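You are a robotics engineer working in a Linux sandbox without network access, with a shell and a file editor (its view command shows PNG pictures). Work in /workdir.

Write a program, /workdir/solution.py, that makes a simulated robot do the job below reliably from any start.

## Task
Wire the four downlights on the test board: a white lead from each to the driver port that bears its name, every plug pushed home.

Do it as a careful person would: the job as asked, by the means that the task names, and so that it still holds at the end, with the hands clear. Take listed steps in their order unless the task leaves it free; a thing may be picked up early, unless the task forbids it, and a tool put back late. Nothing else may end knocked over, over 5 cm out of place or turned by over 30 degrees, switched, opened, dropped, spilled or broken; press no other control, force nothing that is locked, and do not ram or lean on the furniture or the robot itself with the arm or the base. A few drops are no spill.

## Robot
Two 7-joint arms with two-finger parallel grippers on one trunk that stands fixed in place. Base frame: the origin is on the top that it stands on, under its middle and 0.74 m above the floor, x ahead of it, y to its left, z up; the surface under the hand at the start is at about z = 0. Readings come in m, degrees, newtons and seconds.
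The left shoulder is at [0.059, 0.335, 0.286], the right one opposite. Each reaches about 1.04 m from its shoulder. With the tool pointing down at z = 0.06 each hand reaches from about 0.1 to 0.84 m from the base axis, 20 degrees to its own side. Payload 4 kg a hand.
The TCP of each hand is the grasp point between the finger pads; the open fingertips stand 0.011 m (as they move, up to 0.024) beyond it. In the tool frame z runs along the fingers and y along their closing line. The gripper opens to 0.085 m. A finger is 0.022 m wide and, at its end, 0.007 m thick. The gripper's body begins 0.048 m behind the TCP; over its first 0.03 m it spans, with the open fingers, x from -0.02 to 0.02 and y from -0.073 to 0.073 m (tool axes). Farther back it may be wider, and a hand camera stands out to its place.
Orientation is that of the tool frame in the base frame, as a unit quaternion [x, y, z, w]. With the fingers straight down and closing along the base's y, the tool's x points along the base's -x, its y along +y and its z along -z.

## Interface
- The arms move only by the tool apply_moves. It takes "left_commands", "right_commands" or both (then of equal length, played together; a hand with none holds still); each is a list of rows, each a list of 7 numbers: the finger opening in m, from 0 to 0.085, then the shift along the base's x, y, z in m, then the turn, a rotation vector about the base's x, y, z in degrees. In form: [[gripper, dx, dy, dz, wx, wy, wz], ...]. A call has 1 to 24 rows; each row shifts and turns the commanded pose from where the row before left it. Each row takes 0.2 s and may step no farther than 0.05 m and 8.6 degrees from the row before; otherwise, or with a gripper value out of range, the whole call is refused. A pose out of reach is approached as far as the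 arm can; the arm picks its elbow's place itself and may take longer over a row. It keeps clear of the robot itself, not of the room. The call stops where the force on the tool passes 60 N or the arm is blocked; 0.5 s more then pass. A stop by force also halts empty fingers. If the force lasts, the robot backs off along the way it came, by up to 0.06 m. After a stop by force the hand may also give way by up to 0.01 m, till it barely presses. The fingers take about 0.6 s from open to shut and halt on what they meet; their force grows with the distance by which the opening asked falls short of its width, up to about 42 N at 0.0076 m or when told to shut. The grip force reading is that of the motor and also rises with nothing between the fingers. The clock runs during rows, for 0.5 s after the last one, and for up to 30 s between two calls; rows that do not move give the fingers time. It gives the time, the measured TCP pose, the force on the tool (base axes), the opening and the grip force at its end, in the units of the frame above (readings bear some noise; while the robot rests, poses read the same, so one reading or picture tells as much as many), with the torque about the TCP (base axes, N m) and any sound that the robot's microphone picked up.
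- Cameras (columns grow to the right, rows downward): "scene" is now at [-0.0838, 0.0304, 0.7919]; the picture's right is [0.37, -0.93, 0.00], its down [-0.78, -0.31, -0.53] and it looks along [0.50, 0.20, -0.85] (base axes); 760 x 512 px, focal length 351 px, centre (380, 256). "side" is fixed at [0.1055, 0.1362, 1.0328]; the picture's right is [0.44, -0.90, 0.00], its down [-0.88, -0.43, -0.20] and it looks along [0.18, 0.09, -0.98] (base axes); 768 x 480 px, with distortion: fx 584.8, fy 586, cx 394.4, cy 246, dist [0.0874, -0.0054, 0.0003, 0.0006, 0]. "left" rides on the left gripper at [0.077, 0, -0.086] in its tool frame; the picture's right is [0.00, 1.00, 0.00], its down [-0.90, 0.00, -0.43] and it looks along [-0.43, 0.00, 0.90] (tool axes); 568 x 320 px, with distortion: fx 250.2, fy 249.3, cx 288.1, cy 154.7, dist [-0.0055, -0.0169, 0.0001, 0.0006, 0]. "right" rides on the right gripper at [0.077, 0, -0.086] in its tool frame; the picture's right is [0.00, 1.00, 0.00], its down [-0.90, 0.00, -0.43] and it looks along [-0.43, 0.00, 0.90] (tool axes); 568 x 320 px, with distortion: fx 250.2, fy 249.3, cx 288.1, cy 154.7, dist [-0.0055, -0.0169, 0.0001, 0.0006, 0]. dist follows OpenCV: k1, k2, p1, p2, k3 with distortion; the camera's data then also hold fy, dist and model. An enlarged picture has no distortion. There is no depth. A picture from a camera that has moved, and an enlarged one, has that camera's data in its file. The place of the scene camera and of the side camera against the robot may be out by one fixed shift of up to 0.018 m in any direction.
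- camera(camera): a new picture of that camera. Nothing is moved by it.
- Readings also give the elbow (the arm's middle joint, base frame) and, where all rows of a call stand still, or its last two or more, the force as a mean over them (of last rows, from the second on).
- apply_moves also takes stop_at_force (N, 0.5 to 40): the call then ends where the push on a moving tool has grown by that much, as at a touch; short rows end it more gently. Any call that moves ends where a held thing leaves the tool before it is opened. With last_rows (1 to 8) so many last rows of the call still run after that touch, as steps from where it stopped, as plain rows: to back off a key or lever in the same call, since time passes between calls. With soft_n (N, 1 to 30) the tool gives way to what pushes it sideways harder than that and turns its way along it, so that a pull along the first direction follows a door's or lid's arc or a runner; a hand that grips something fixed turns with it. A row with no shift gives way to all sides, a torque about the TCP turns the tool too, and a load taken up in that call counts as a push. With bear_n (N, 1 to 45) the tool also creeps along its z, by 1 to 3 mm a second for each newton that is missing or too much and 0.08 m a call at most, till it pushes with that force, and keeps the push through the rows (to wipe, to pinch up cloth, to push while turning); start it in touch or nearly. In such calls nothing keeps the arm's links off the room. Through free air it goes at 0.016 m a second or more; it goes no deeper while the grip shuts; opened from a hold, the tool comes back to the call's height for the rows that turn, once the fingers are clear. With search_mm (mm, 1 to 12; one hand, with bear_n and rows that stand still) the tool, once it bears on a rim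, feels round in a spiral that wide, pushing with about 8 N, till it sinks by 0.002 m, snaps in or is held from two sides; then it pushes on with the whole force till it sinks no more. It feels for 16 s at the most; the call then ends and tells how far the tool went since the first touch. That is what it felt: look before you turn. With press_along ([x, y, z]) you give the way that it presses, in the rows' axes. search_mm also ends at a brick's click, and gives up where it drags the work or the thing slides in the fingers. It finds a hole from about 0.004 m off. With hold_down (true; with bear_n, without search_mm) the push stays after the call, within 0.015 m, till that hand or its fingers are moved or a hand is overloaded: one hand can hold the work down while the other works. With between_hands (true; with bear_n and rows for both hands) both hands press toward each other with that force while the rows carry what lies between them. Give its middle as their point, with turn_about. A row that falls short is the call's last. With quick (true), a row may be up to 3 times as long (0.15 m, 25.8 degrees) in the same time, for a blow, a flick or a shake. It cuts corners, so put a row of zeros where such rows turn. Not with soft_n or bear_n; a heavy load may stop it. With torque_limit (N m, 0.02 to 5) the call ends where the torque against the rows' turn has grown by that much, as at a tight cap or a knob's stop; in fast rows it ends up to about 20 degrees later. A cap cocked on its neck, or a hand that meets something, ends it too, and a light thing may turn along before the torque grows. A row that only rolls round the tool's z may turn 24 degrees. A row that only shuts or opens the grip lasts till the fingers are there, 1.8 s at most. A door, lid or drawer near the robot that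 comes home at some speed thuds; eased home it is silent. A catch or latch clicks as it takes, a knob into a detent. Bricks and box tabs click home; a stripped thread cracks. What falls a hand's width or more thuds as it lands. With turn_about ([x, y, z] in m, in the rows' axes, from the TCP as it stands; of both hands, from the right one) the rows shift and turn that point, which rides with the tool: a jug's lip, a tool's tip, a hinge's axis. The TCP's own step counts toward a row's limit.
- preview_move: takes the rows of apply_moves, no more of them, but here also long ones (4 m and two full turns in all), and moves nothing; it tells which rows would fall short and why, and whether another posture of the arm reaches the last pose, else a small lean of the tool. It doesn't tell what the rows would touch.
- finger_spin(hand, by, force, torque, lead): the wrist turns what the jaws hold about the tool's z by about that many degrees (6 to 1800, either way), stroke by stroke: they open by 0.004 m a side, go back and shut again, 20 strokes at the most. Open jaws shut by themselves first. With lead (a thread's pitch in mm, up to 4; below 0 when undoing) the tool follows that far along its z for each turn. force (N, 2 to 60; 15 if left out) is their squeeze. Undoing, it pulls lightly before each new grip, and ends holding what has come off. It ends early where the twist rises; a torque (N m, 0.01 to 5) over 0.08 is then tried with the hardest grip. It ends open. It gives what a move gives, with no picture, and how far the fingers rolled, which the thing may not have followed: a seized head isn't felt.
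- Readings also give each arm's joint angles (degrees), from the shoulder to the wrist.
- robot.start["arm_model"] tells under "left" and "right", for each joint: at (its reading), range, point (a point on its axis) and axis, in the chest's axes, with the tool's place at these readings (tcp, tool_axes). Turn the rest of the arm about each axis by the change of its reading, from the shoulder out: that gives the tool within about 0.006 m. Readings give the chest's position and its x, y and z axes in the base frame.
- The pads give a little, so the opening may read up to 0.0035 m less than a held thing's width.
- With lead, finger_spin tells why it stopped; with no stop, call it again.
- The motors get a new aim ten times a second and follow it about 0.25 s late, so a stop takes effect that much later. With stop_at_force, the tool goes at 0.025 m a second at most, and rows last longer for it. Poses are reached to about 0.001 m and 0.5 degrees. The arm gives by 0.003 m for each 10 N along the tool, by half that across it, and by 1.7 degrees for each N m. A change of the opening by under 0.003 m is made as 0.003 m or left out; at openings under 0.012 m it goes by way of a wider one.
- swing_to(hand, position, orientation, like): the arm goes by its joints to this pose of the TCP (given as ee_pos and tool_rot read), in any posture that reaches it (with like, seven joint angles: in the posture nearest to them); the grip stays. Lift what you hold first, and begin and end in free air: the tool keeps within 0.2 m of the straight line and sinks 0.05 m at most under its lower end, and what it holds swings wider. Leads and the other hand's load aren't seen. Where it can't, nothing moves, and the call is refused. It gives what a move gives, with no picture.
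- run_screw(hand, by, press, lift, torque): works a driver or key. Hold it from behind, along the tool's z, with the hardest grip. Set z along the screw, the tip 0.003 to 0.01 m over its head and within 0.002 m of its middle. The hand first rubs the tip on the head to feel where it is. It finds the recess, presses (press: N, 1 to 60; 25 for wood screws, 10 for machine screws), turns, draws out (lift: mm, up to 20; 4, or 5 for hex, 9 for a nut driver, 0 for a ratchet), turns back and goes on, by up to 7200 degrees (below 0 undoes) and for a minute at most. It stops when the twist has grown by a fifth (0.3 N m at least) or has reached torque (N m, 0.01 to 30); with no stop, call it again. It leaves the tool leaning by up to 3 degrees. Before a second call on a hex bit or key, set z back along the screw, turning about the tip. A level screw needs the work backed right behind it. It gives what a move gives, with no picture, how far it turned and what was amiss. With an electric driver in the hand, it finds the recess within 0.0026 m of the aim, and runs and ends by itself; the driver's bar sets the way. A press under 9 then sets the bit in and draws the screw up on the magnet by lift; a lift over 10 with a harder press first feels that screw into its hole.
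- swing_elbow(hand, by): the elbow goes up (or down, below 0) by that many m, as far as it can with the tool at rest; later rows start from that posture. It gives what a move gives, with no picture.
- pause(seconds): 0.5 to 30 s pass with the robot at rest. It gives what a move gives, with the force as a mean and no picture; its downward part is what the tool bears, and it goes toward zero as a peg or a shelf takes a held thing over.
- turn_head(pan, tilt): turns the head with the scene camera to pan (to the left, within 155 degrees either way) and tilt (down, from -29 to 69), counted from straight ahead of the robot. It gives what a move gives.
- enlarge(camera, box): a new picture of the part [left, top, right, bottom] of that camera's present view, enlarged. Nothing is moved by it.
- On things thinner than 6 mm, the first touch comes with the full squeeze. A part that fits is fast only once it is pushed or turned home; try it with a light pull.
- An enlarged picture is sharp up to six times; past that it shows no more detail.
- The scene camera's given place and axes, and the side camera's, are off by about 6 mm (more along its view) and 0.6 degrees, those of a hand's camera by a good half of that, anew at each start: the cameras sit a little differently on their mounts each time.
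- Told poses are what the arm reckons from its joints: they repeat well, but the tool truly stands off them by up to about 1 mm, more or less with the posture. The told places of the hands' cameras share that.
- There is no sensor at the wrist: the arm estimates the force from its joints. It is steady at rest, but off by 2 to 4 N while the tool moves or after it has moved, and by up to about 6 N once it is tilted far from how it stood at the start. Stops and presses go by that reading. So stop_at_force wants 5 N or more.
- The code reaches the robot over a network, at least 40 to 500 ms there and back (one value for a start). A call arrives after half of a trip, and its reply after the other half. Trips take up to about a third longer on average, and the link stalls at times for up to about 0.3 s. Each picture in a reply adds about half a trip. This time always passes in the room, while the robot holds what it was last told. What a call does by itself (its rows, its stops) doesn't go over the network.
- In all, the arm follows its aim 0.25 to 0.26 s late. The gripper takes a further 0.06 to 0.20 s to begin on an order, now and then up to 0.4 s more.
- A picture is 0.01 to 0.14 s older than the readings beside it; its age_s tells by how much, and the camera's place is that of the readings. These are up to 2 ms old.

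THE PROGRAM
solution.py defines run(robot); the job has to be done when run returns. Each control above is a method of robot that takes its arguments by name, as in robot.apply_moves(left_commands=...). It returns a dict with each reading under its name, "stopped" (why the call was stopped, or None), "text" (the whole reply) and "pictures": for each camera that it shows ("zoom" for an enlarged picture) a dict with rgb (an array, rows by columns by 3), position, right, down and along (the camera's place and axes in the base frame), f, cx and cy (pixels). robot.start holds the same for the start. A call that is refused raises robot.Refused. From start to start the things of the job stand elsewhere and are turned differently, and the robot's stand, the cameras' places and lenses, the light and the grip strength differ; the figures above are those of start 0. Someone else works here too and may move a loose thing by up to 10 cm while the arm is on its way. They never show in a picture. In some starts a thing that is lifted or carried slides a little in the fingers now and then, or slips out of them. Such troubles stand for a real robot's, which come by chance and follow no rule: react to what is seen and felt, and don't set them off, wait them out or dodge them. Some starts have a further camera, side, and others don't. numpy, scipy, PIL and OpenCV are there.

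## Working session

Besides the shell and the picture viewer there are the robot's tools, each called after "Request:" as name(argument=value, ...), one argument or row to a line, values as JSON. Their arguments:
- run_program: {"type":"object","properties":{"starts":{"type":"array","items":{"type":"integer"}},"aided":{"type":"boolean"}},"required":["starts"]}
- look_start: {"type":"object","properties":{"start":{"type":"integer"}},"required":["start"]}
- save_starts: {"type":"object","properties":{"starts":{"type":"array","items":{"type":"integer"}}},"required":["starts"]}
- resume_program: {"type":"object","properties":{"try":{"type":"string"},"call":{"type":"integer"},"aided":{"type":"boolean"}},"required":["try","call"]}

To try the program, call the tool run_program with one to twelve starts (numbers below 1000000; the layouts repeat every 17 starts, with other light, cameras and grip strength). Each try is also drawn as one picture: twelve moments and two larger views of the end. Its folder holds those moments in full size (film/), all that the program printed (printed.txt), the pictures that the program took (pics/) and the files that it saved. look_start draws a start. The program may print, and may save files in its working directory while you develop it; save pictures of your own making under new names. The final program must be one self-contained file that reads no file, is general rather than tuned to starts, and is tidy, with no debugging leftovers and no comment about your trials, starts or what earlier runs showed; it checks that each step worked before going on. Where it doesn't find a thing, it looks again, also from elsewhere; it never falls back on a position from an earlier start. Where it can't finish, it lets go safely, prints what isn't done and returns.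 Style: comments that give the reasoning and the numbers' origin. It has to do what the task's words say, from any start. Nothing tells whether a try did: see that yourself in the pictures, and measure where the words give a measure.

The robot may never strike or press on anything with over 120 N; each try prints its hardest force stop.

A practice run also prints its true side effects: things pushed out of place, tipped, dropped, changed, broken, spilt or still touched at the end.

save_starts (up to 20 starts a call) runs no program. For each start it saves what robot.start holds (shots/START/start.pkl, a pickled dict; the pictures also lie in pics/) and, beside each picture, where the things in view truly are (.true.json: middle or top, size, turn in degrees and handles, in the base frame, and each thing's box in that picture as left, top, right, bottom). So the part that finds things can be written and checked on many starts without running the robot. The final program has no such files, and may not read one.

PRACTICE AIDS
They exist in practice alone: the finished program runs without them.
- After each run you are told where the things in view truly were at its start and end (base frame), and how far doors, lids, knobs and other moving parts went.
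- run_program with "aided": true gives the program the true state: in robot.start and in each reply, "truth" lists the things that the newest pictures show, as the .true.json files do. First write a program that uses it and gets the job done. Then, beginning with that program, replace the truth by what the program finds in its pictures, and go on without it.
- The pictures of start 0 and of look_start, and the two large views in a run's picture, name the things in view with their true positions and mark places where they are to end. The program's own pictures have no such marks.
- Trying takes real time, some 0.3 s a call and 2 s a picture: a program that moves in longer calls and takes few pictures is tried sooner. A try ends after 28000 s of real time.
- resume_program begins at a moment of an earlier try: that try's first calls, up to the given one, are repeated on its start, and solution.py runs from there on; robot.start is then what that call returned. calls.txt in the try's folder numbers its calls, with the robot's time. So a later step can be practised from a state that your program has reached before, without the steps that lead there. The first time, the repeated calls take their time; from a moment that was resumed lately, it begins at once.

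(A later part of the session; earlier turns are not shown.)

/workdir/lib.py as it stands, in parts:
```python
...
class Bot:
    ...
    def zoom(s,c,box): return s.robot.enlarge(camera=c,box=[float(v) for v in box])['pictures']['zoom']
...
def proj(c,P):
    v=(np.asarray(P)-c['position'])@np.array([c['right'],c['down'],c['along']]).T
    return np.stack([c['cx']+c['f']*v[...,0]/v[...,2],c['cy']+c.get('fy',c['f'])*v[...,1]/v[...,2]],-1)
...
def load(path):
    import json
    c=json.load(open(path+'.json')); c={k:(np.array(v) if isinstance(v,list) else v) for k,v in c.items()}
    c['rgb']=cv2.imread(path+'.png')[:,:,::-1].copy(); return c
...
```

View /workdir/tmp/a.png

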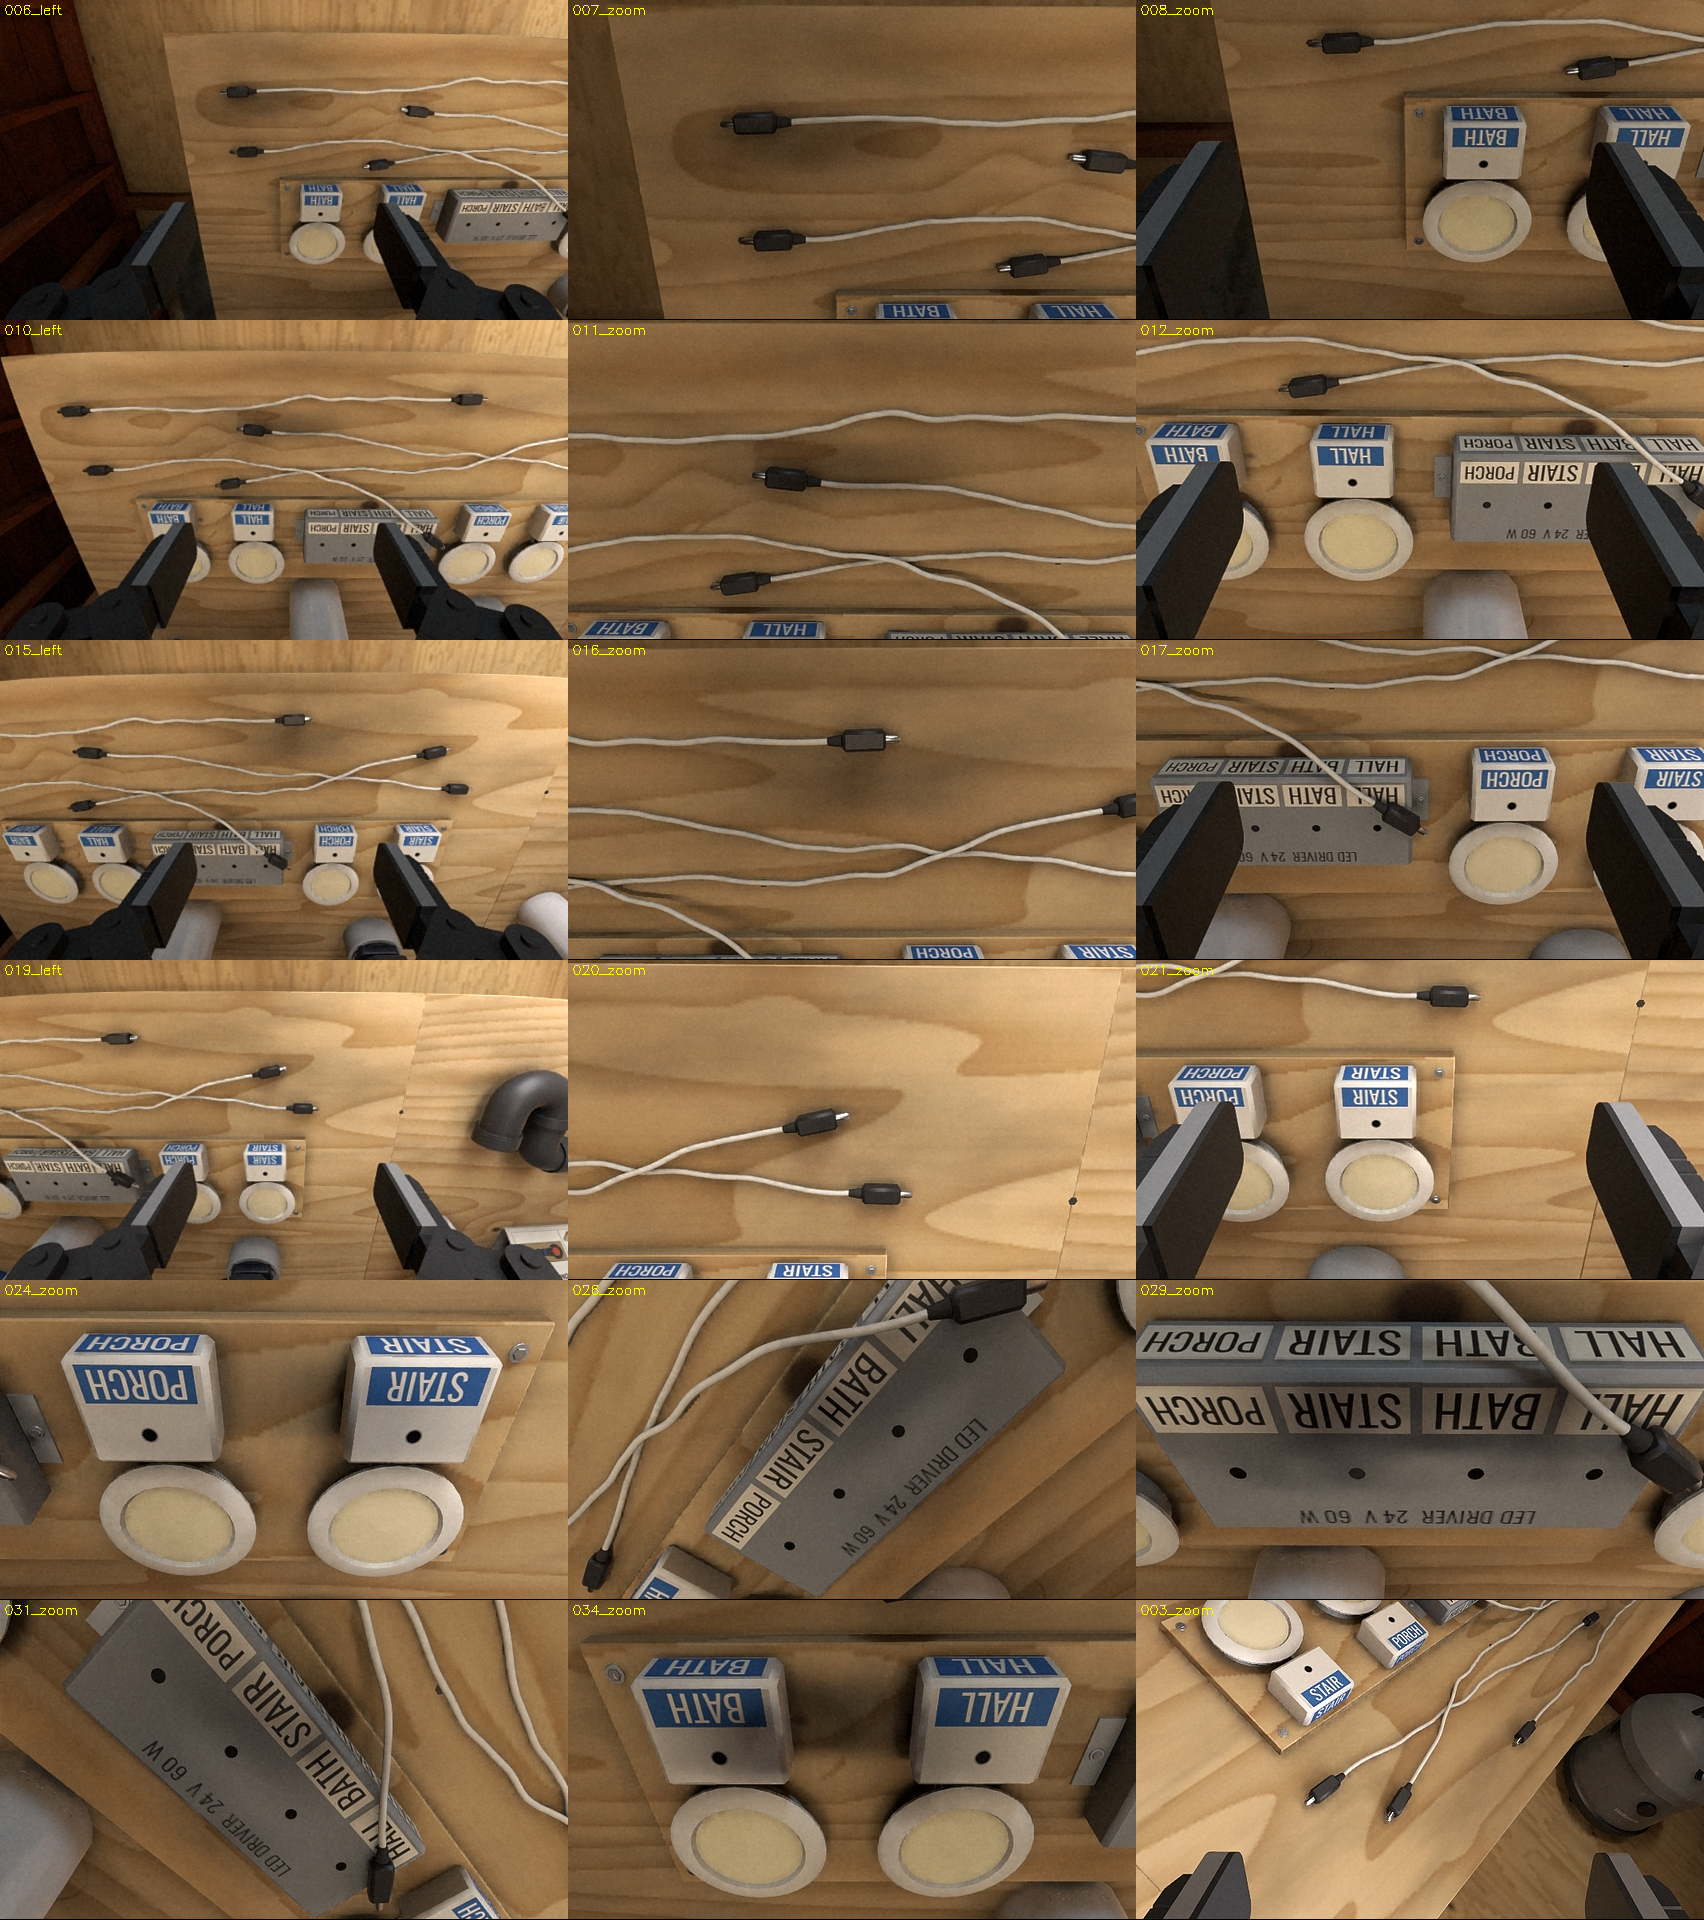

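```bash
cd /workdir; cat > tmp/cal.py <<'E'
import sys,glob,json; sys.path.insert(0,'/workdir')
from lib import *
from scipy.optimize import least_squares
np.set_printoptions(precision=4,suppress=True,linewidth=200)
def ortho(c,z,x0,x1,y0,y1,res):
    ys,xs=np.meshgrid(np.arange(y0,y1,res),np.arange(x0,x1,res))
    uv=proj(c,np.stack([xs,ys,np.full_like(xs,z)],-1)).astype(np.float32)
    H,W=c['rgb'].shape[:2]
    ok=(uv[...,0]>0)&(uv[...,0]<W-1)&(uv[...,1]>0)&(uv[...,1]<H-1)
    return cv2.remap(c['rgb'],uv[...,0],uv[...,1],cv2.INTER_LINEAR),ok
def discs(c,z=0.0425):
    res=0.0004; x0,y0=0.1,-0.15
    im,ok=ortho(c,z,x0,0.35,y0,0.7,res)
    g=cv2.GaussianBlur(im.mean(2).astype(np.float32),(0,0),1)
    bg=cv2.medianBlur(g.astype(np.uint8),41).astype(np.float32)
    m=((g<0.62*bg)&ok).astype(np.uint8)
    n,lab,st,cen=cv2.connectedComponentsWithStats(m)
    out=[]
    for k in range(1,n):
        d=2*np.sqrt(st[k,4]/np.pi)*res
        if not 0.0052<d<0.009: continue
        pts=np.argwhere(lab[st[k,1]:st[k,1]+st[k,3],st[k,0]:st[k,0]+st[k,2]]==k)
        ev=np.linalg.eigvalsh(np.cov(pts.T))
        if ev[0]/ev[1]<0.7 or st[k,4]<0.93*4*np.pi*np.sqrt(ev[0]*ev[1]): continue
        out.append([x0+cen[k,1]*res,y0+cen[k,0]*res,z,d])
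    return np.array(out).reshape(-1,4)
NOM=np.array([[0.017,y] for y in (-0.29,-0.17,0.17,0.29)]+[[0,y] for y in (-0.069,-0.023,0.023,0.069)])
for s in (0,1,2,3,4,5,6,7,8,9,11,12):
    fs=sorted(glob.glob(f'runs/005_start{s}/pics/*zoom.json'))[1:]
    V=[load(f[:-5]) for f in fs]
    D=[discs(c) for c in V]
    allp=np.vstack(D)[:,:2]
    best=None
    for p in allp:
        for n in NOM:
            o=p-n; d=np.linalg.norm(allp[:,None]-(NOM+o)[None],axis=2).min(0)
            sc=np.minimum(d,0.01).sum()
            if best is None or sc<best[0]: best=(sc,o)
    o=best[1]
    obs=[]
    for c,d in zip(V,D):
        for p in d:
            e=np.linalg.norm(NOM+o-p[:2],axis=1)
            if e.min()<0.012: obs.append((c,e.argmin(),proj(c,p[:3])))
    def fix(c,x):
        R=np.array([c['right'],c['down'],c['along']]).T
        R2=R@Rot.from_rotvec(x[3:6]).as_matrix()
        return dict(c,position=c['position']+R@x[:3],right=R2[:,0],down=R2[:,1],along=R2[:,2])
    def socks(x):
        cs,sn=np.cos(x[8]),np.sin(x[8])
        N=NOM.copy(); N[:4,0]+=x[11]
        return np.c_[N@np.array([[cs,sn],[-sn,cs]])+x[6:8],[x[9]]*4+[x[10]]*4]
    def f(x):
        S=socks(x); r=[]
        for c,k,uv in obs:
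            c2=fix(c,x); r.append((proj(c2,S[k])-uv)/c['f']*np.linalg.norm(S[k]-c['position'])/0.0003)
        return np.r_[np.concatenate(r),x[:3]/0.004,x[3:6]/0.006]
    r=least_squares(f,np.r_[np.zeros(6),o,0,0.041,0.044,0],x_scale=0.001)
    x=r.x
    print(s,len(allp),len(obs),'cam',(x[:3]*1000).round(1),np.degrees(x[3:6]).round(2),'board',x[6:8],np.degrees(x[8]).round(2),x[9:],'rms',(r.fun[:-6].std()*0.3).round(2),(np.abs(r.fun[:-6]).max()*0.3).round(2))
E
python3 tmp/cal.py
```

```text
0 25 25 cam [-4.1 -3.  -5.5] [ 0.15  0.17 -0.14] board [0.2128 0.2592] 0.0 [0.0406 0.0441 0.0003] rms 0.13 0.43
1 29 27 cam [ 1.8 -2.3 -3.5] [0.22 0.14 0.08] board [0.2133 0.2608] 0.01 [0.0418 0.0457 0.0001] rms 0.1 0.25
2 26 25 cam [1.6 4.3 0.9] [-0.01  0.02 -0.24] board [0.2127 0.2596] 0.08 [0.0415 0.0451 0.0003] rms 0.23 0.86
3 29 27 cam [ 2.6 -3.9 -1.7] [-0.13  0.18 -0.25] board [0.2136 0.3105] -0.02 [0.041  0.0447 0.0002] rms 0.12 0.47
4 28 26 cam [2.3 3.3 1.6] [-0.15  0.22  0.  ] board [0.2123 0.2611] 0.03 [0.0413 0.0453 0.0001] rms 0.12 0.35
5 27 26 cam [-0.6 -2.5 -5.6] [ 0.23  0.03 -0.22] board [0.2137 0.2595] -0.1 [ 0.0417  0.046  -0.0002] rms 0.19 0.58
6 27 26 cam [ 3.1  2.5 -1.7] [-0.29 -0.23 -0.  ] board [0.2143 0.2595] -0.02 [ 0.0406  0.0445 -0.0001] rms 0.14 0.35
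7 29 27 cam [ 2.5 -1.7 -7. ] [ 0.02 -0.01 -0.02] board [0.2123 0.2608] -0.04 [ 0.0404  0.0448 -0.0002] rms 0.22 0.7
8 26 25 cam [-0.9  4.3  0.1] [0.08 0.2  0.25] board [0.2135 0.2599] 0.05 [0.0405 0.0443 0.    ] rms 0.12 0.32
9 25 25 cam [-1.3 -1.1 -3.5] [ 0.2  -0.16  0.2 ] board [0.2128 0.2604] -0.05 [0.041  0.0446 0.0002] rms 0.12 0.25
11 26 25 cam [1.2 5.8 5.4] [-0.07 -0.03 -0.31] board [0.2131 0.2593] -0.02 [ 0.0411  0.0452 -0.0001] rms 0.08 0.23
12 26 26 cam [ 1.6 -1.7  2.7] [ 0.37  0.05 -0.19] board [0.2126 0.2609] 0.06 [0.0404 0.0445 0.    ] rms 0.1 0.35
```

```bash
cd /workdir; mkdir -p src; cat > src/a_head.py <<'E'
"""Wire four downlights to the driver ports that bear their names.

The board stands before the left arm, so that arm does the work and the right one is parked.
  1. The hand camera finds the eight sockets, is calibrated on them, and reads the labels.
  2. One plug of a lead is pulled a few centimetres. The plug that follows is its other end;
     that tells the leads apart even where they cross or lie side by side.
  3. A plug lies flat and a socket faces up. So the plug is taken with the hand leaning 45 degrees
     one way, and pushed in with it leaning 45 degrees the other way. A plug that lies where the
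     hand can't lean so is first moved to a clear spot.
  4. Each step is checked in a picture, and done again if it failed.

Lengths are in metres and angles in degrees. Sizes of the board and the plugs were measured in
enlarged pictures; those of the hand come from the robot's data and from pictures of it.
"""
import itertools

import cv2
import numpy as np
from scipy.ndimage import map_coordinates
from scipy.optimize import least_squares
from scipy.spatial import cKDTree
from scipy.spatial.transform import Rotation

X, Y, Z = np.eye(3)


class Failed(Exception):
    """A step didn't work; the text says which."""


def unit(v):
    return np.asarray(v, float) / np.linalg.norm(v)


def turn(axis, degrees):
    """Matrix of a turn about a unit axis."""
    k = np.array([[0, -axis[2], axis[1]], [axis[2], 0, -axis[0]], [-axis[1], axis[0], 0]])
    t = np.radians(degrees)
    return np.eye(3) + np.sin(t) * k + (1 - np.cos(t)) * k @ k


def turn_between(first, second):
    """Rotation vector (degrees, base axes) from one orientation to another."""
    return Rotation.from_matrix(second @ first.T).as_rotvec(degrees=True)


def bearing(v):
    """Direction of a vector seen from above: 0 is ahead, 90 is to the left."""
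    return np.degrees(np.arctan2(v[1], v[0]))


def wrap(degrees):
    return (degrees + 180) % 360 - 180


def corners(low, high):
    return np.array(list(itertools.product(*zip(low, high))))


def tool_axes(yaw, pitch):
    """Hand with its camera toward `yaw`; a positive pitch leans the fingers to that side too."""
    return turn(Z, yaw) @ turn(Y, -pitch) @ np.diag([1.0, -1.0, -1.0])


E
cat > src/b_hand.py <<'E'
# ---------------------------------------------------------------------------------- the hand

WIDE_OPEN = 0.085
# The hand camera in the tool frame: its place, and its right, down and along axes as columns.
CAMERA_AT = np.array([0.077, 0.0, -0.086])
CAMERA_AXES = np.array([[0, 1, 0], [-0.9026, 0, -0.4306], [-0.4306, 0, 0.9026]]).T


def fingertip(opening):
    """How far the tips stand beyond the TCP: they swing on links, from 0.024 shut to 0.011 open."""
    return 0.024 - 0.013 * (max(opening - 0.013, 0) / 0.072) ** 2


def finger_boxes(opening):
    """Both fingers as (low, high) corners in the tool frame: pad, its backing, two links."""
    w, tip = opening / 2, fingertip(opening)
    one = [((-0.011, w, tip - 0.038), (0.011, w + 0.007, tip)),
           ((-0.008, w, tip - 0.045), (0.008, w + 0.014, tip - 0.004)),
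           ((-0.014, w, tip - 0.060), (0.014, w + 0.028, tip - 0.040)),
           ((-0.020, w, tip - 0.075), (0.020, min(w + 0.045, 0.075), tip - 0.055))]
    other = [((lo[0], -hi[1], lo[2]), (hi[0], -lo[1], hi[2])) for lo, hi in one]
    return np.array(one + other)


BODY_BOXES = np.array([((-0.020, -0.073, -0.085), (0.020, 0.073, -0.048)),   # knuckles
                       ((-0.038, -0.040, -0.140), (0.038, 0.040, -0.075)),   # palm
                       ((-0.060, -0.020, -0.125), (-0.035, 0.020, -0.085)),  # box on its back
                       ((0.060, -0.020, -0.120), (0.105, 0.020, -0.080)),    # camera
                       ((-0.046, -0.046, -0.300), (0.075, 0.046, -0.140))])  # wrist


def box_distance(points, boxes):
    """Distance of each point from the nearest of the boxes; negative inside one."""
    middle, half = boxes.mean(1), (boxes[:, 1] - boxes[:, 0]) / 2
    d = np.abs(points[:, None] - middle) - half
    return (np.linalg.norm(np.maximum(d, 0), axis=2) + np.minimum(d.max(2), 0)).min(1)


E
cat > src/c_view.py <<'E'
# ---------------------------------------------------------------------------------- pictures

class View:
    """An enlarged (so undistorted) picture of the hand camera, with the pose it was taken from."""

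    def __init__(self, picture, opening, mount_error):
        self.rgb = np.asarray(picture["rgb"], np.float32)
        self.size = np.array(self.rgb.shape[1::-1])
        self.f, self.centre = picture["f"], np.array([picture["cx"], picture["cy"]])
        self.told_at = np.array(picture["position"])
        self.told_axes = np.array([picture[k] for k in ("right", "down", "along")]).T
        self.tool_axes = self.told_axes @ CAMERA_AXES.T
        self.tool_at = self.told_at - self.tool_axes @ CAMERA_AT
        self.opening = opening
        self.correct(mount_error)

    def correct(self, mount_error):
        """Applies the camera's shift and turn on its mount (camera axes; metres, radians)."""
        self.at = self.told_at + self.told_axes @ mount_error[:3]
        self.axes = self.told_axes @ Rotation.from_rotvec(mount_error[3:]).as_matrix()

    def project(self, points):
        v = (points - self.at) @ self.axes
        return self.centre + self.f * v[..., :2] / np.maximum(v[..., 2:], 1e-3)

    def ray(self, pixel):
        return unit(self.axes @ np.append((pixel - self.centre) / self.f, 1))

    def scale(self, point):
        """Pixels per metre at that point."""
        return self.f / max((point - self.at) @ self.axes[:, 2], 1e-3)

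    def clear(self, margin):
        """Mask of the pixels that the fingers, grown by `margin`, don't cover."""
        mask = np.ones(self.rgb.shape[:2], np.uint8)
        for low, high in finger_boxes(self.opening):
            box = self.tool_at + corners(low - margin, high + margin) @ self.tool_axes.T
            cv2.fillConvexPoly(mask, cv2.convexHull(self.project(box).astype(np.int32)), 0)
        return mask

    def sample(self, points, margin=0.004):
        """Colours at a grid of points, and which of the points are in sight."""
        uv = self.project(points).astype(np.float32)
        seen = cv2.remap(self.clear(margin), uv, None, cv2.INTER_NEAREST)
        rgb = cv2.remap(self.rgb, uv, None, cv2.INTER_LINEAR, borderMode=cv2.BORDER_REPLICATE)
        return rgb, seen > 0

    def shows(self, point, border):
        """Whether the point and all within `border` of it lie in the picture."""
        uv, r = self.project(point), border * self.scale(point)
        return bool((uv > r).all() and (uv < self.size - r).all())


def grid(middle, size, step, axes=np.eye(3)):
    """Points of a rectangle in the plane of the first two axes; rows run along the first."""
    u, v = (np.arange(-s / 2, s / 2 + step / 2, step) for s in size)
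    return middle + u[:, None, None] * axes[:, 0] + v[None, :, None] * axes[:, 1]


def at_cell(points, row, column):
    """The point of a grid at a fractional row and column."""
    return (points[0, 0] + row * (points[1, 0] - points[0, 0])
            + column * (points[0, 1] - points[0, 0]))


def disc(pixels):
    size = int(pixels) // 2 * 2 + 1
    return cv2.getStructuringElement(cv2.MORPH_ELLIPSE, (size, size))


def blobs(mask):
    """Yields each patch of a mask: its pixels, middle, half axes (long first) and long direction."""
    count, labels, stats, _ = cv2.connectedComponentsWithStats(mask.astype(np.uint8))
    for k in range(1, count):
        left, top, width, height, area = stats[k]
        if area >= 20:
            pixels = np.argwhere(labels[top:top + height, left:left + width] == k) + (top, left)
            spread, directions = np.linalg.eigh(np.cov(pixels.T))
            yield pixels, pixels.mean(0), 2 * np.sqrt(spread[::-1] + 1e-6), directions[:, 1]


E
cat > src/d_board.py <<'E'
# ---------------------------------------------------------------------------------- the board

# Board frame: on the table under the middle of the driver's row of ports, y along the board,
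# x toward the edge with the labels. Four lights' sockets, then the driver's four ports.
SOCKETS = np.array([(0.017, y, 0.0405) for y in (-0.29, -0.17, 0.17, 0.29)]
                   + [(0.0, y, 0.0443) for y in (-0.069, -0.023, 0.023, 0.069)])
LIGHTS, PORTS = range(4), range(4, 8)
# What stands on the table there, as boxes: the plank, the driver, the junction boxes, the lamps.
BOARD_BOXES = np.array(
    [((-0.095, -0.345, 0), (0.052, 0.345, 0.012)), ((-0.040, -0.094, 0), (0.043, 0.094, 0.044))]
    + [((-0.001, y - 0.030, 0), (0.052, y + 0.030, 0.040)) for y in SOCKETS[:4, 1]]
    + [((-0.092, y - 0.043, 0), (-0.006, y + 0.043, 0.036)) for y in SOCKETS[:4, 1]])


def find_holes(view):
    """Round dark spots of a socket's size (7 mm) at the sockets' height.

    A socket mirrors the hand when seen from straight above, so the views for this are slanted.
    """
    step = 0.0004
    ahead = view.ray(view.size / 2)
    middle = view.at + ahead * (SOCKETS[:, 2].mean() - view.at[2]) / ahead[2]
    points = grid(middle, (0.4, 0.5), step)
    rgb, seen = view.sample(points)
    grey = cv2.GaussianBlur(rgb.mean(2), (0, 0), 1)
    around = cv2.medianBlur(grey.astype(np.uint8), 41)
    holes = []
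    for pixels, cell, (long, short), _ in blobs((grey < 0.62 * around) & seen):
        solid = len(pixels) > 0.93 * np.pi * long * short
        if solid and short > 0.83 * long and 0.0052 < (long + short) * step < 0.009:
            holes.append(at_cell(points, *cell))
    return holes


class Board:
    def __init__(self, x, y, z, yaw):
        self.at, self.yaw, self.axes = np.array([x, y, z]), yaw, turn(Z, yaw)
        self.sockets = self.at + SOCKETS @ self.axes.T

    def local(self, points):
        return (points - self.at) @ self.axes

    def height(self, point, border=0.0):
        """Height of whatever of the board, or else the table, lies under that point."""
        p = self.local(point)[:2]
        under = ((p > BOARD_BOXES[:, 0, :2] - border) & (p < BOARD_BOXES[:, 1, :2] + border)).all(1)
        return BOARD_BOXES[under, 1, 2].max(initial=0.0)

    def surface(self):
        """Points 4 mm apart on the tops of the board's parts."""
        tops = [grid(np.append((low + high)[:2] / 2, high[2]), (high - low)[:2], 0.004)
                for low, high in BOARD_BOXES]
        return self.at + np.vstack([top.reshape(-1, 3) for top in tops]) @ self.axes.T


def match_board(holes):
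    """The board pose that puts most sockets on seen holes, or None if fewer than six fit.

    Each pair of holes is tried as each pair of sockets that lie as far apart.
    """
    holes = np.array(holes).reshape(-1, 3)[:, :2]
    best, best_misfit = None, np.inf
    pairs = [(i, j) for i, j in itertools.permutations(range(8), 2)
             if abs(SOCKETS[i, 1] - SOCKETS[j, 1]) > 0.1]
    for (a, b), (i, j) in itertools.product(itertools.combinations(holes, 2), pairs):
        span = SOCKETS[j, :2] - SOCKETS[i, :2]
        if abs(np.linalg.norm(b - a) - np.linalg.norm(span)) < 0.006:
            yaw = wrap(bearing(b - a) - bearing(span))
            board = Board(*(a - (turn(Z, yaw) @ SOCKETS[i])[:2]), 0.0, yaw)
            off = np.linalg.norm(board.sockets[:, None, :2] - holes, axis=2).min(1)
            misfit = np.minimum(off, 0.008).sum()
            if (off < 0.008).sum() >= 6 and misfit < best_misfit:
                best, best_misfit = board, misfit
    return best


def calibrate(views, rough):
    """Fits the board's pose and the camera's error on its mount to the holes in all views."""
    sightings = []
    for view in views:
        for hole in find_holes(view):
            off = np.linalg.norm(rough.sockets[:, :2] - hole[:2], axis=1)
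            if off.min() < 0.014:
                sightings.append((view, off.argmin(), view.project(hole)))

    def misfit(x):
        sockets = Board(*x[6:]).sockets
        for view in views:
            view.correct(x[:6])
        errors = [(view.project(sockets[k]) - uv) / view.scale(sockets[k]) / 0.0003
                  for view, k, uv in sightings]
        # Expected sizes: 4 mm and 0.35 degrees on the mount, and the table at z = 0.
        return np.concatenate(errors + [x[:3] / 0.004, x[3:6] / 0.006, [x[8] / 0.0004]])

    fit = least_squares(misfit, np.r_[np.zeros(6), rough.at, rough.yaw], loss="soft_l1",
                        x_scale=[0.001] * 9 + [0.1])
    if len(sightings) < 14 or np.median(np.abs(misfit(fit.x))) > 2:
        raise Failed("the sockets don't agree between the pictures")
    return Board(*fit.x[6:]), fit.x[:6]


def lettering(views, board, socket):
    """The name beside a socket, seen square-on at 0.25 mm a pixel, as bright letters on dark."""
    offset, size = (0.0245, (0.0155, 0.045)) if socket in LIGHTS else (0.030, (0.018, 0.041))
    middle = board.sockets[socket] + offset * board.axes[:, 0]
    points = grid(middle, size, 0.00025, board.axes)
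    patches = []
    for view in views:
        rgb, seen = view.sample(points)
        if seen.all():
            # Lights have white on blue, which differ most in red; ports have black on white.
            ink = np.log(rgb[..., 0] + 10) * (1 if socket in LIGHTS else -1)
            patches.append((view.scale(middle) ** 2, (ink - ink.mean()) / ink.std()))
    if not patches:
        raise Failed("a label is not in sight")
    return (sum(w * patch for w, patch in patches) / sum(w for w, _ in patches)).astype(np.float32)


def likeness(light, port):
    """Best correlation of two letterings; a long name is set smaller to fit a port's label."""
    rows, columns = (np.flatnonzero((light > 0.5).mean(axis) > 0.08) for axis in (1, 0))
    if len(rows) < 10 or len(columns) < 10:
        return 0.0
    word = light[rows[0]:rows[-1] + 1, columns[0]:columns[-1] + 1]
    field = np.pad(port, 30, constant_values=np.percentile(port, 30))
    return max(cv2.matchTemplate(field, cv2.resize(word, None, fx=s, fy=s),
                                 cv2.TM_CCOEFF_NORMED).max() for s in np.arange(0.8, 1.25, 0.015))


def match_names(views, board):
    """For each light, the port with the same lettering."""
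    words = [lettering(views, board, socket) for socket in range(8)]
    score = {(a, b): likeness(words[a], words[b]) for a in LIGHTS for b in PORTS}
    ranked = sorted((sum(score[pair] for pair in zip(LIGHTS, order)), order)
                    for order in itertools.permutations(PORTS))
    if ranked[-1][0] - ranked[-2][0] < 0.15:
        raise Failed("the labels can't be told apart")
    return dict(zip(LIGHTS, ranked[-1][1]))


E
cat > src/e_plug.py <<'E'
# ---------------------------------------------------------------------------------- the plugs

# Plug frame: the middle of the square body, x toward the pin.
HALF_WIDTH, HALF_LENGTH = 0.0065, 0.014
PIN_TIP, TAIL = 0.024, -0.024   # ends of the pin and of the strain relief
CHAMFER = 0.0015
LEAD_LENGTH = 0.515             # between the two plugs' middles, laid straight


def rod(x0, r0, x1, r1):
    return np.array([(x, r * np.cos(t), r * np.sin(t))
                     for x, r in ((x0, r0), (x1, r1)) for t in np.arange(12) * np.pi / 6])


def chamfered_body():
    half = np.array([HALF_LENGTH, HALF_WIDTH, HALF_WIDTH])
    return np.vstack([corners(-h, h) for h in half - CHAMFER * (1 - np.eye(3))])


BODY, RELIEF = chamfered_body(), rod(-HALF_LENGTH, 0.004, TAIL, 0.003)
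PIN, STUB = rod(HALF_LENGTH, 0.0035, PIN_TIP, 0.0035), rod(TAIL, 0.003, TAIL - 0.01, 0.003)


class Plug:
    def __init__(self, at, axes):
        self.at, self.axes = np.asarray(at, float), axes

    @classmethod
    def lying(cls, at, heading):
        return cls(at, turn(Z, heading))

    @property
    def pin(self):
        return self.axes[:, 0]

    def place(self, points):
        return self.at + points @ self.axes.T

    def moved(self, change):
        """Shifted and turned in its own axes (metres, radians)."""
        return Plug(self.place(change[:3]), self.axes @ Rotation.from_rotvec(change[3:]).as_matrix())

    def cloud(self):
        """Points on its surface, to keep the hand off it."""
        return self.place(np.vstack([corners((x, -HALF_WIDTH, -HALF_WIDTH), (x, HALF_WIDTH, HALF_WIDTH))[:4]
                                     for x in np.linspace(-HALF_LENGTH, HALF_LENGTH, 5)]
                                    + [[(PIN_TIP, 0, 0), (TAIL, 0, 0)]]))


def outline(view, plug):
    """Points (plug frame) on the outline of the black parts, and its outward normals there.

    The pin mirrors its surroundings and the cord is white, so neither gives an edge to rely on.
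    """
    pixels = [view.project(plug.place(part)).astype(np.float32) for part in (BODY, RELIEF, PIN, STUB)]
    hulls = [cv2.convexHull(p) for p in pixels]
    spacing = 0.001 * view.scale(plug.at)
    points, normals = [], []
    for k, part in enumerate((BODY, RELIEF)):
        ring = cv2.convexHull(pixels[k], returnPoints=False)[:, 0]
        for i, j in zip(ring, np.roll(ring, -1)):
            a, b = pixels[k][i], pixels[k][j]
            count = int(np.linalg.norm(b - a) / spacing + 0.3)
            for t in (np.arange(count) + 0.5) / max(count, 1):
                uv = tuple(map(float, a + t * (b - a)))
                if all(cv2.pointPolygonTest(hull, uv, True) < -0.5 * spacing
                       for other, hull in enumerate(hulls) if other != k):
                    normal = unit([b[1] - a[1], a[0] - b[0]])
                    points.append(part[i] + t * (part[j] - part[i]))
                    normals.append(normal * np.sign(normal @ (a - pixels[k].mean(0))))
    return np.array(points).reshape(-1, 3), np.array(normals).reshape(-1, 2)


def edges_near(view, plug, reach, free):
    """Looks across the outline, within `reach`, for the step from black to the background.

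    Gives the outline points in sight, their normals, the steps' pixels, and which steps are clear.
    """
    points, normals = outline(view, plug)
    uv, scale = view.project(plug.place(points)), view.scale(plug.at)
    sight = map_coordinates(free, uv.T[::-1], order=0) > 0
    points, normals, uv = points[sight], normals[sight], uv[sight]
    step = max(0.5, 0.00012 * scale)
    across = np.arange(-int(reach * scale / step) - 4, int(reach * scale / step) + 5) * step
    line = uv[:, None] + across[:, None] * normals[:, None]
    red = map_coordinates(view.rgb[..., 0], line.transpose(2, 0, 1)[::-1], order=1, mode="nearest")
    inside = (red[:, :-6] + red[:, 1:-5] + red[:, 2:-4]) / 3
    outside = (red[:, 6:] + red[:, 5:-1] + red[:, 4:-2]) / 3
    # Roots weigh a step in shadow and one in full light about alike.
    rise = np.sqrt(outside) - np.sqrt(inside)
    across = across[3:-3]
    weighed = rise * (1 - 0.5 * (across / across[-1]) ** 2)
    rows, peak = np.arange(len(uv)), weighed[:, 1:-1].argmax(1) + 1
    before, top, after = (rise[rows, peak + k] for k in (-1, 0, 1))
    fine = np.clip((after - before) / np.maximum(2 * (2 * top - before - after), 1e-6), -1, 1)
    found = uv + (across[peak] + fine * step)[:, None] * normals
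    return points, normals, found, top > 0.06 * np.sqrt(outside[rows, peak] + 1)


def fit_plug(views, guess, doubt, margin=0.003):
    """Moves a guessed plug until its outline lies on the edges in all views.

    `doubt` is how far the guess may be out along and about its own axes (metres, radians).
    Gives the plug and the share of the outline in sight that has an edge on it.
    """
    change, share = np.zeros(6), 0.0
    masks = [view.clear(margin) for view in views]
    for reach in (0.005, 0.004, 0.003, 0.002, 0.0015, 0.001):
        plug = guess.moved(change)
        edges = [edges_near(view, plug, reach, free) for view, free in zip(views, masks)]
        clear = np.concatenate([edge[3] for edge in edges])
        if clear.sum() < 10:
            return plug, 0.0

        def gaps(x):
            moved = guess.moved(x)
            return np.concatenate([((view.project(moved.place(points)) - found) * normals).sum(1)
                                   / view.scale(plug.at)
                                   for view, (points, normals, found, _) in zip(views, edges)])

        for _ in range(3):
            gap = gaps(change)
            slope = np.stack([(gaps(change + 1e-5 * e) - gap) / 1e-5 for e in np.eye(6)], 1)
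            # Edges are good to about 0.5 mm; those far off the outline belong to something else.
            weight = clear / (1 + (gap / (0.3 * reach)) ** 2) / 0.0005 ** 2
            change = change - np.linalg.solve(slope.T * weight @ slope + np.diag(doubt ** -2.0),
                                              slope.T * weight @ gap + change / doubt ** 2)
        share = np.mean(clear & (np.abs(gaps(change)) < 0.0007))
    return guess.moved(change), share


def cord_map(rgb, step):
    """How much each pixel stands out as part of a thin white line. Wood is darkest in blue."""
    blue = cv2.GaussianBlur(np.log(rgb[..., 2] + 8), (0, 0), 0.0005 / step)
    return cv2.morphologyEx(blue, cv2.MORPH_TOPHAT, disc(0.008 / step))


def cord_behind(views, plug):
    """How clearly a cord leaves the plug's tail, over 4 to 14 mm behind it."""
    step, scores = 0.0005, []
    flat = turn(Z, bearing(plug.pin))
    for view in views:
        rgb, seen = view.sample(grid(plug.at + (TAIL - 0.009) * plug.pin, (0.030, 0.030), step, flat))
        if seen[20:41, 24:37].all():
            scores.append(np.percentile(cord_map(rgb, step)[20:41, 24:37].max(1), 30))
    return np.mean(scores) if scores else 0.0


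def dark_spots(view):
    """Rays to black patches of about a plug body's size, each with the patch's long direction."""
    step = 0.0007
    ahead = view.ray(view.size / 2)
    points = grid(view.at + ahead * (HALF_WIDTH - view.at[2]) / ahead[2], (0.6, 0.7), step)
    rgb, seen = view.sample(points)
    # Taking out what is thin and bright mends a plug with a cord across it; filling in what is
    # dark and under 26 mm wide gives the background.
    red = cv2.morphologyEx(cv2.GaussianBlur(rgb[..., 0], (0, 0), 1), cv2.MORPH_OPEN, disc(0.006 / step))
    around = cv2.morphologyEx(red, cv2.MORPH_CLOSE, disc(0.026 / step))
    # Knots and shadows on the wood stay brown, and the lights' labels are blue.
    tint = cv2.GaussianBlur(np.log((rgb[..., 0] + 8) / (rgb[..., 2] + 8)), (0, 0), 1.5)
    black = ((red < 0.66 * around) & (np.abs(tint - 0.15) < 0.4) & seen).astype(np.uint8)
    black = cv2.morphologyEx(black, cv2.MORPH_OPEN, disc(0.009 / step))
    return [(unit(at_cell(points, *cell) - view.at), bearing(direction))
            for pixels, cell, _, direction in blobs(black) if 150e-6 < len(pixels) * step ** 2 < 1100e-6]


def find_plugs(views, board, seated):
    """The loose plugs in a set of views. `seated` are the places of those in sockets."""
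    loose_doubt = np.array([0.004, 0.004, 0.004, 0.12, 0.15, 0.2])
    spots = [(view, ray, heading) for view in views for ray, heading in dark_spots(view)
             if all(np.linalg.norm(np.cross(at - view.at, ray)) > 0.012 for at in seated)]
    # A plug is where rays of two views meet, no lower than what lies under it and not far above.
    guesses = []
    for (a, ray_a, heading), (b, ray_b, _) in itertools.combinations(spots, 2):
        if np.linalg.norm(a.at - b.at) > 0.03:
            (s, t), *_ = np.linalg.lstsq(np.stack([ray_a, -ray_b], 1), b.at - a.at, rcond=None)
            p, q = a.at + s * ray_a, b.at + t * ray_b
            if np.linalg.norm(p - q) < 0.005 and board.height(p, -0.005) - 0.002 < p[2] < 0.085:
                guesses.append((np.linalg.norm(p - q) + 0.1 * (p[2] - board.height(p)),
                                (p + q) / 2, heading))
    plugs = []
    for _, at, heading in sorted(guesses, key=lambda guess: guess[0]):
        if any(np.linalg.norm(at - plug.at) < 0.0125 for plug in plugs):
            continue
        near = [view for view in views if view.shows(at, 0.015)]
        if len(near) < 2:
            continue
        tries = [fit_plug(near, Plug.lying(at, heading + flip), loose_doubt) for flip in (0, 180)]
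        plug, share = max(tries, key=lambda fit: fit[1] + cord_behind(near, fit[0]))
        if share > 0.5 and all(np.linalg.norm(plug.at - other.at) > 0.011 for other in plugs):
            plug.share = share
            plugs.append(plug)
    return plugs


E
cat > build.sh <<'E'
#!/bin/bash
cd /workdir; cat src/*.py > core.py
E
chmod +x build.sh; ./build.sh
cat > tmp/t1.py <<'E'
import sys,glob,json,time; sys.path.insert(0,'/workdir')
from core import *
from lib import load
np.set_printoptions(precision=4,suppress=True,linewidth=200)
def truth(s):
    th=set()
    for f in glob.glob(f'shots/{s}/pics/*.true.json'):
        for t in json.load(open(f))['things']:
            if t['name']=='lead plug': th.add(tuple(t['centre']))
    return np.array(list(th))
for s in map(int,sys.argv[1:]):
    fs=sorted(glob.glob(f'runs/005_start{s}/pics/*zoom.json'))[1:]
    V=[View(load(f[:-5]),0.085,np.zeros(6)) for f in fs]
    t=time.time()
    rough=match_board([h for v in V[:8] for h in find_holes(v)])
    board,err=calibrate(V,rough); t1=time.time()
    words=[lettering(V,board,k) for k in range(8)]
    sc=np.array([[likeness(words[a],words[b]) for b in PORTS] for a in LIGHTS])
    names=match_names(V,board); t2=time.time()
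    print(s,board.at,round(board.yaw,2),names,np.sort(sc,1)[:,-2:].round(2).tolist())
    P=find_plugs(V,board,[]); T=truth(s)
    print('  n',len(P),round(t1-t,1),round(t2-t1,1),round(time.time()-t2,1))
    for p in P:
        d=T-p.at; k=np.linalg.norm(d,axis=1).argmin()
        print('   ',p.at,(d[k]*1000).round(1),round(bearing(p.pin)),round(np.degrees(np.arcsin(p.pin[2]))),round(np.degrees(np.arcsin(p.axes[2,1]))),round(p.share,2))
E
python3 tmp/t1.py 0 11 12
```

```text
0 [ 0.2128  0.2592 -0.0001] 0.0 {0: 6, 1: 7, 2: 4, 3: 5} [[0.49000000953674316, 0.8299999833106995], [0.41999998688697815, 0.8500000238418579], [0.6399999856948853, 0.8100000023841858], [0.5799999833106995, 0.8299999833106995]]
  n 5 2.7 1.1 3.2
    [0.2841 0.0457 0.0053] [0.9 1.3 1.7] -89 2 -10 0.79
    [0.2987 0.5441 0.0066] [0.3 0.9 0.4] 97 -7 12 0.83
    [0.3337 0.549  0.0052] [0.3 0.  1.8] 88 -6 8 0.85
    [0.3263 0.0428 0.0051] [0.7 1.2 1.9] -73 0 -8 0.88
    [0.2825 0.4234 0.0057] [0.5 0.6 1.3] 102 3 7 0.66
11 [0.2131 0.2593 0.0002] -0.01 {0: 6, 1: 7, 2: 4, 3: 5} [[0.49000000953674316, 0.8399999737739563], [0.46000000834465027, 0.9100000262260437], [0.6399999856948853, 0.8799999952316284], [0.5799999833106995, 0.8399999737739563]]
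  n 5 2.6 1.0 2.9
    [0.2831 0.4133 0.0064] [-0.1  0.7  0.6] 96 3 9 0.7
    [ 0.2892 -0.0213  0.0057] [0.8 1.3 1.3] -94 -9 -12 0.9
    [0.4157 0.0335 0.0055] [0.3 1.5 1.5] -93 -12 -2 0.92
    [0.3241 0.4872 0.0054] [-0.1  0.8  3.6] 85 -4 2 0.83
    [0.2765 0.0785 0.006 ] [ 0.5 -0.5  1. ] -92 -1 -5 0.75
12 [0.2126 0.2609 0.    ] 0.06 {0: 6, 1: 7, 2: 4, 3: 5} [[0.44999998807907104, 0.9100000262260437], [0.4000000059604645, 0.9100000262260437], [0.6399999856948853, 0.6700000166893005], [0.5400000214576721, 0.9100000262260437]]
  n 3 2.6 0.9 2.8
    [0.2927 0.465  0.0062] [ 0.3 -1.   0.8] 98 3 8 0.84
    [0.3733 0.4259 0.0053] [ 0.7 -0.9  1.7] 83 3 4 0.92
    [0.2264 0.1734 0.0496] [ 0.6 -0.4  1.4] -127 -1 -2 0.74
```

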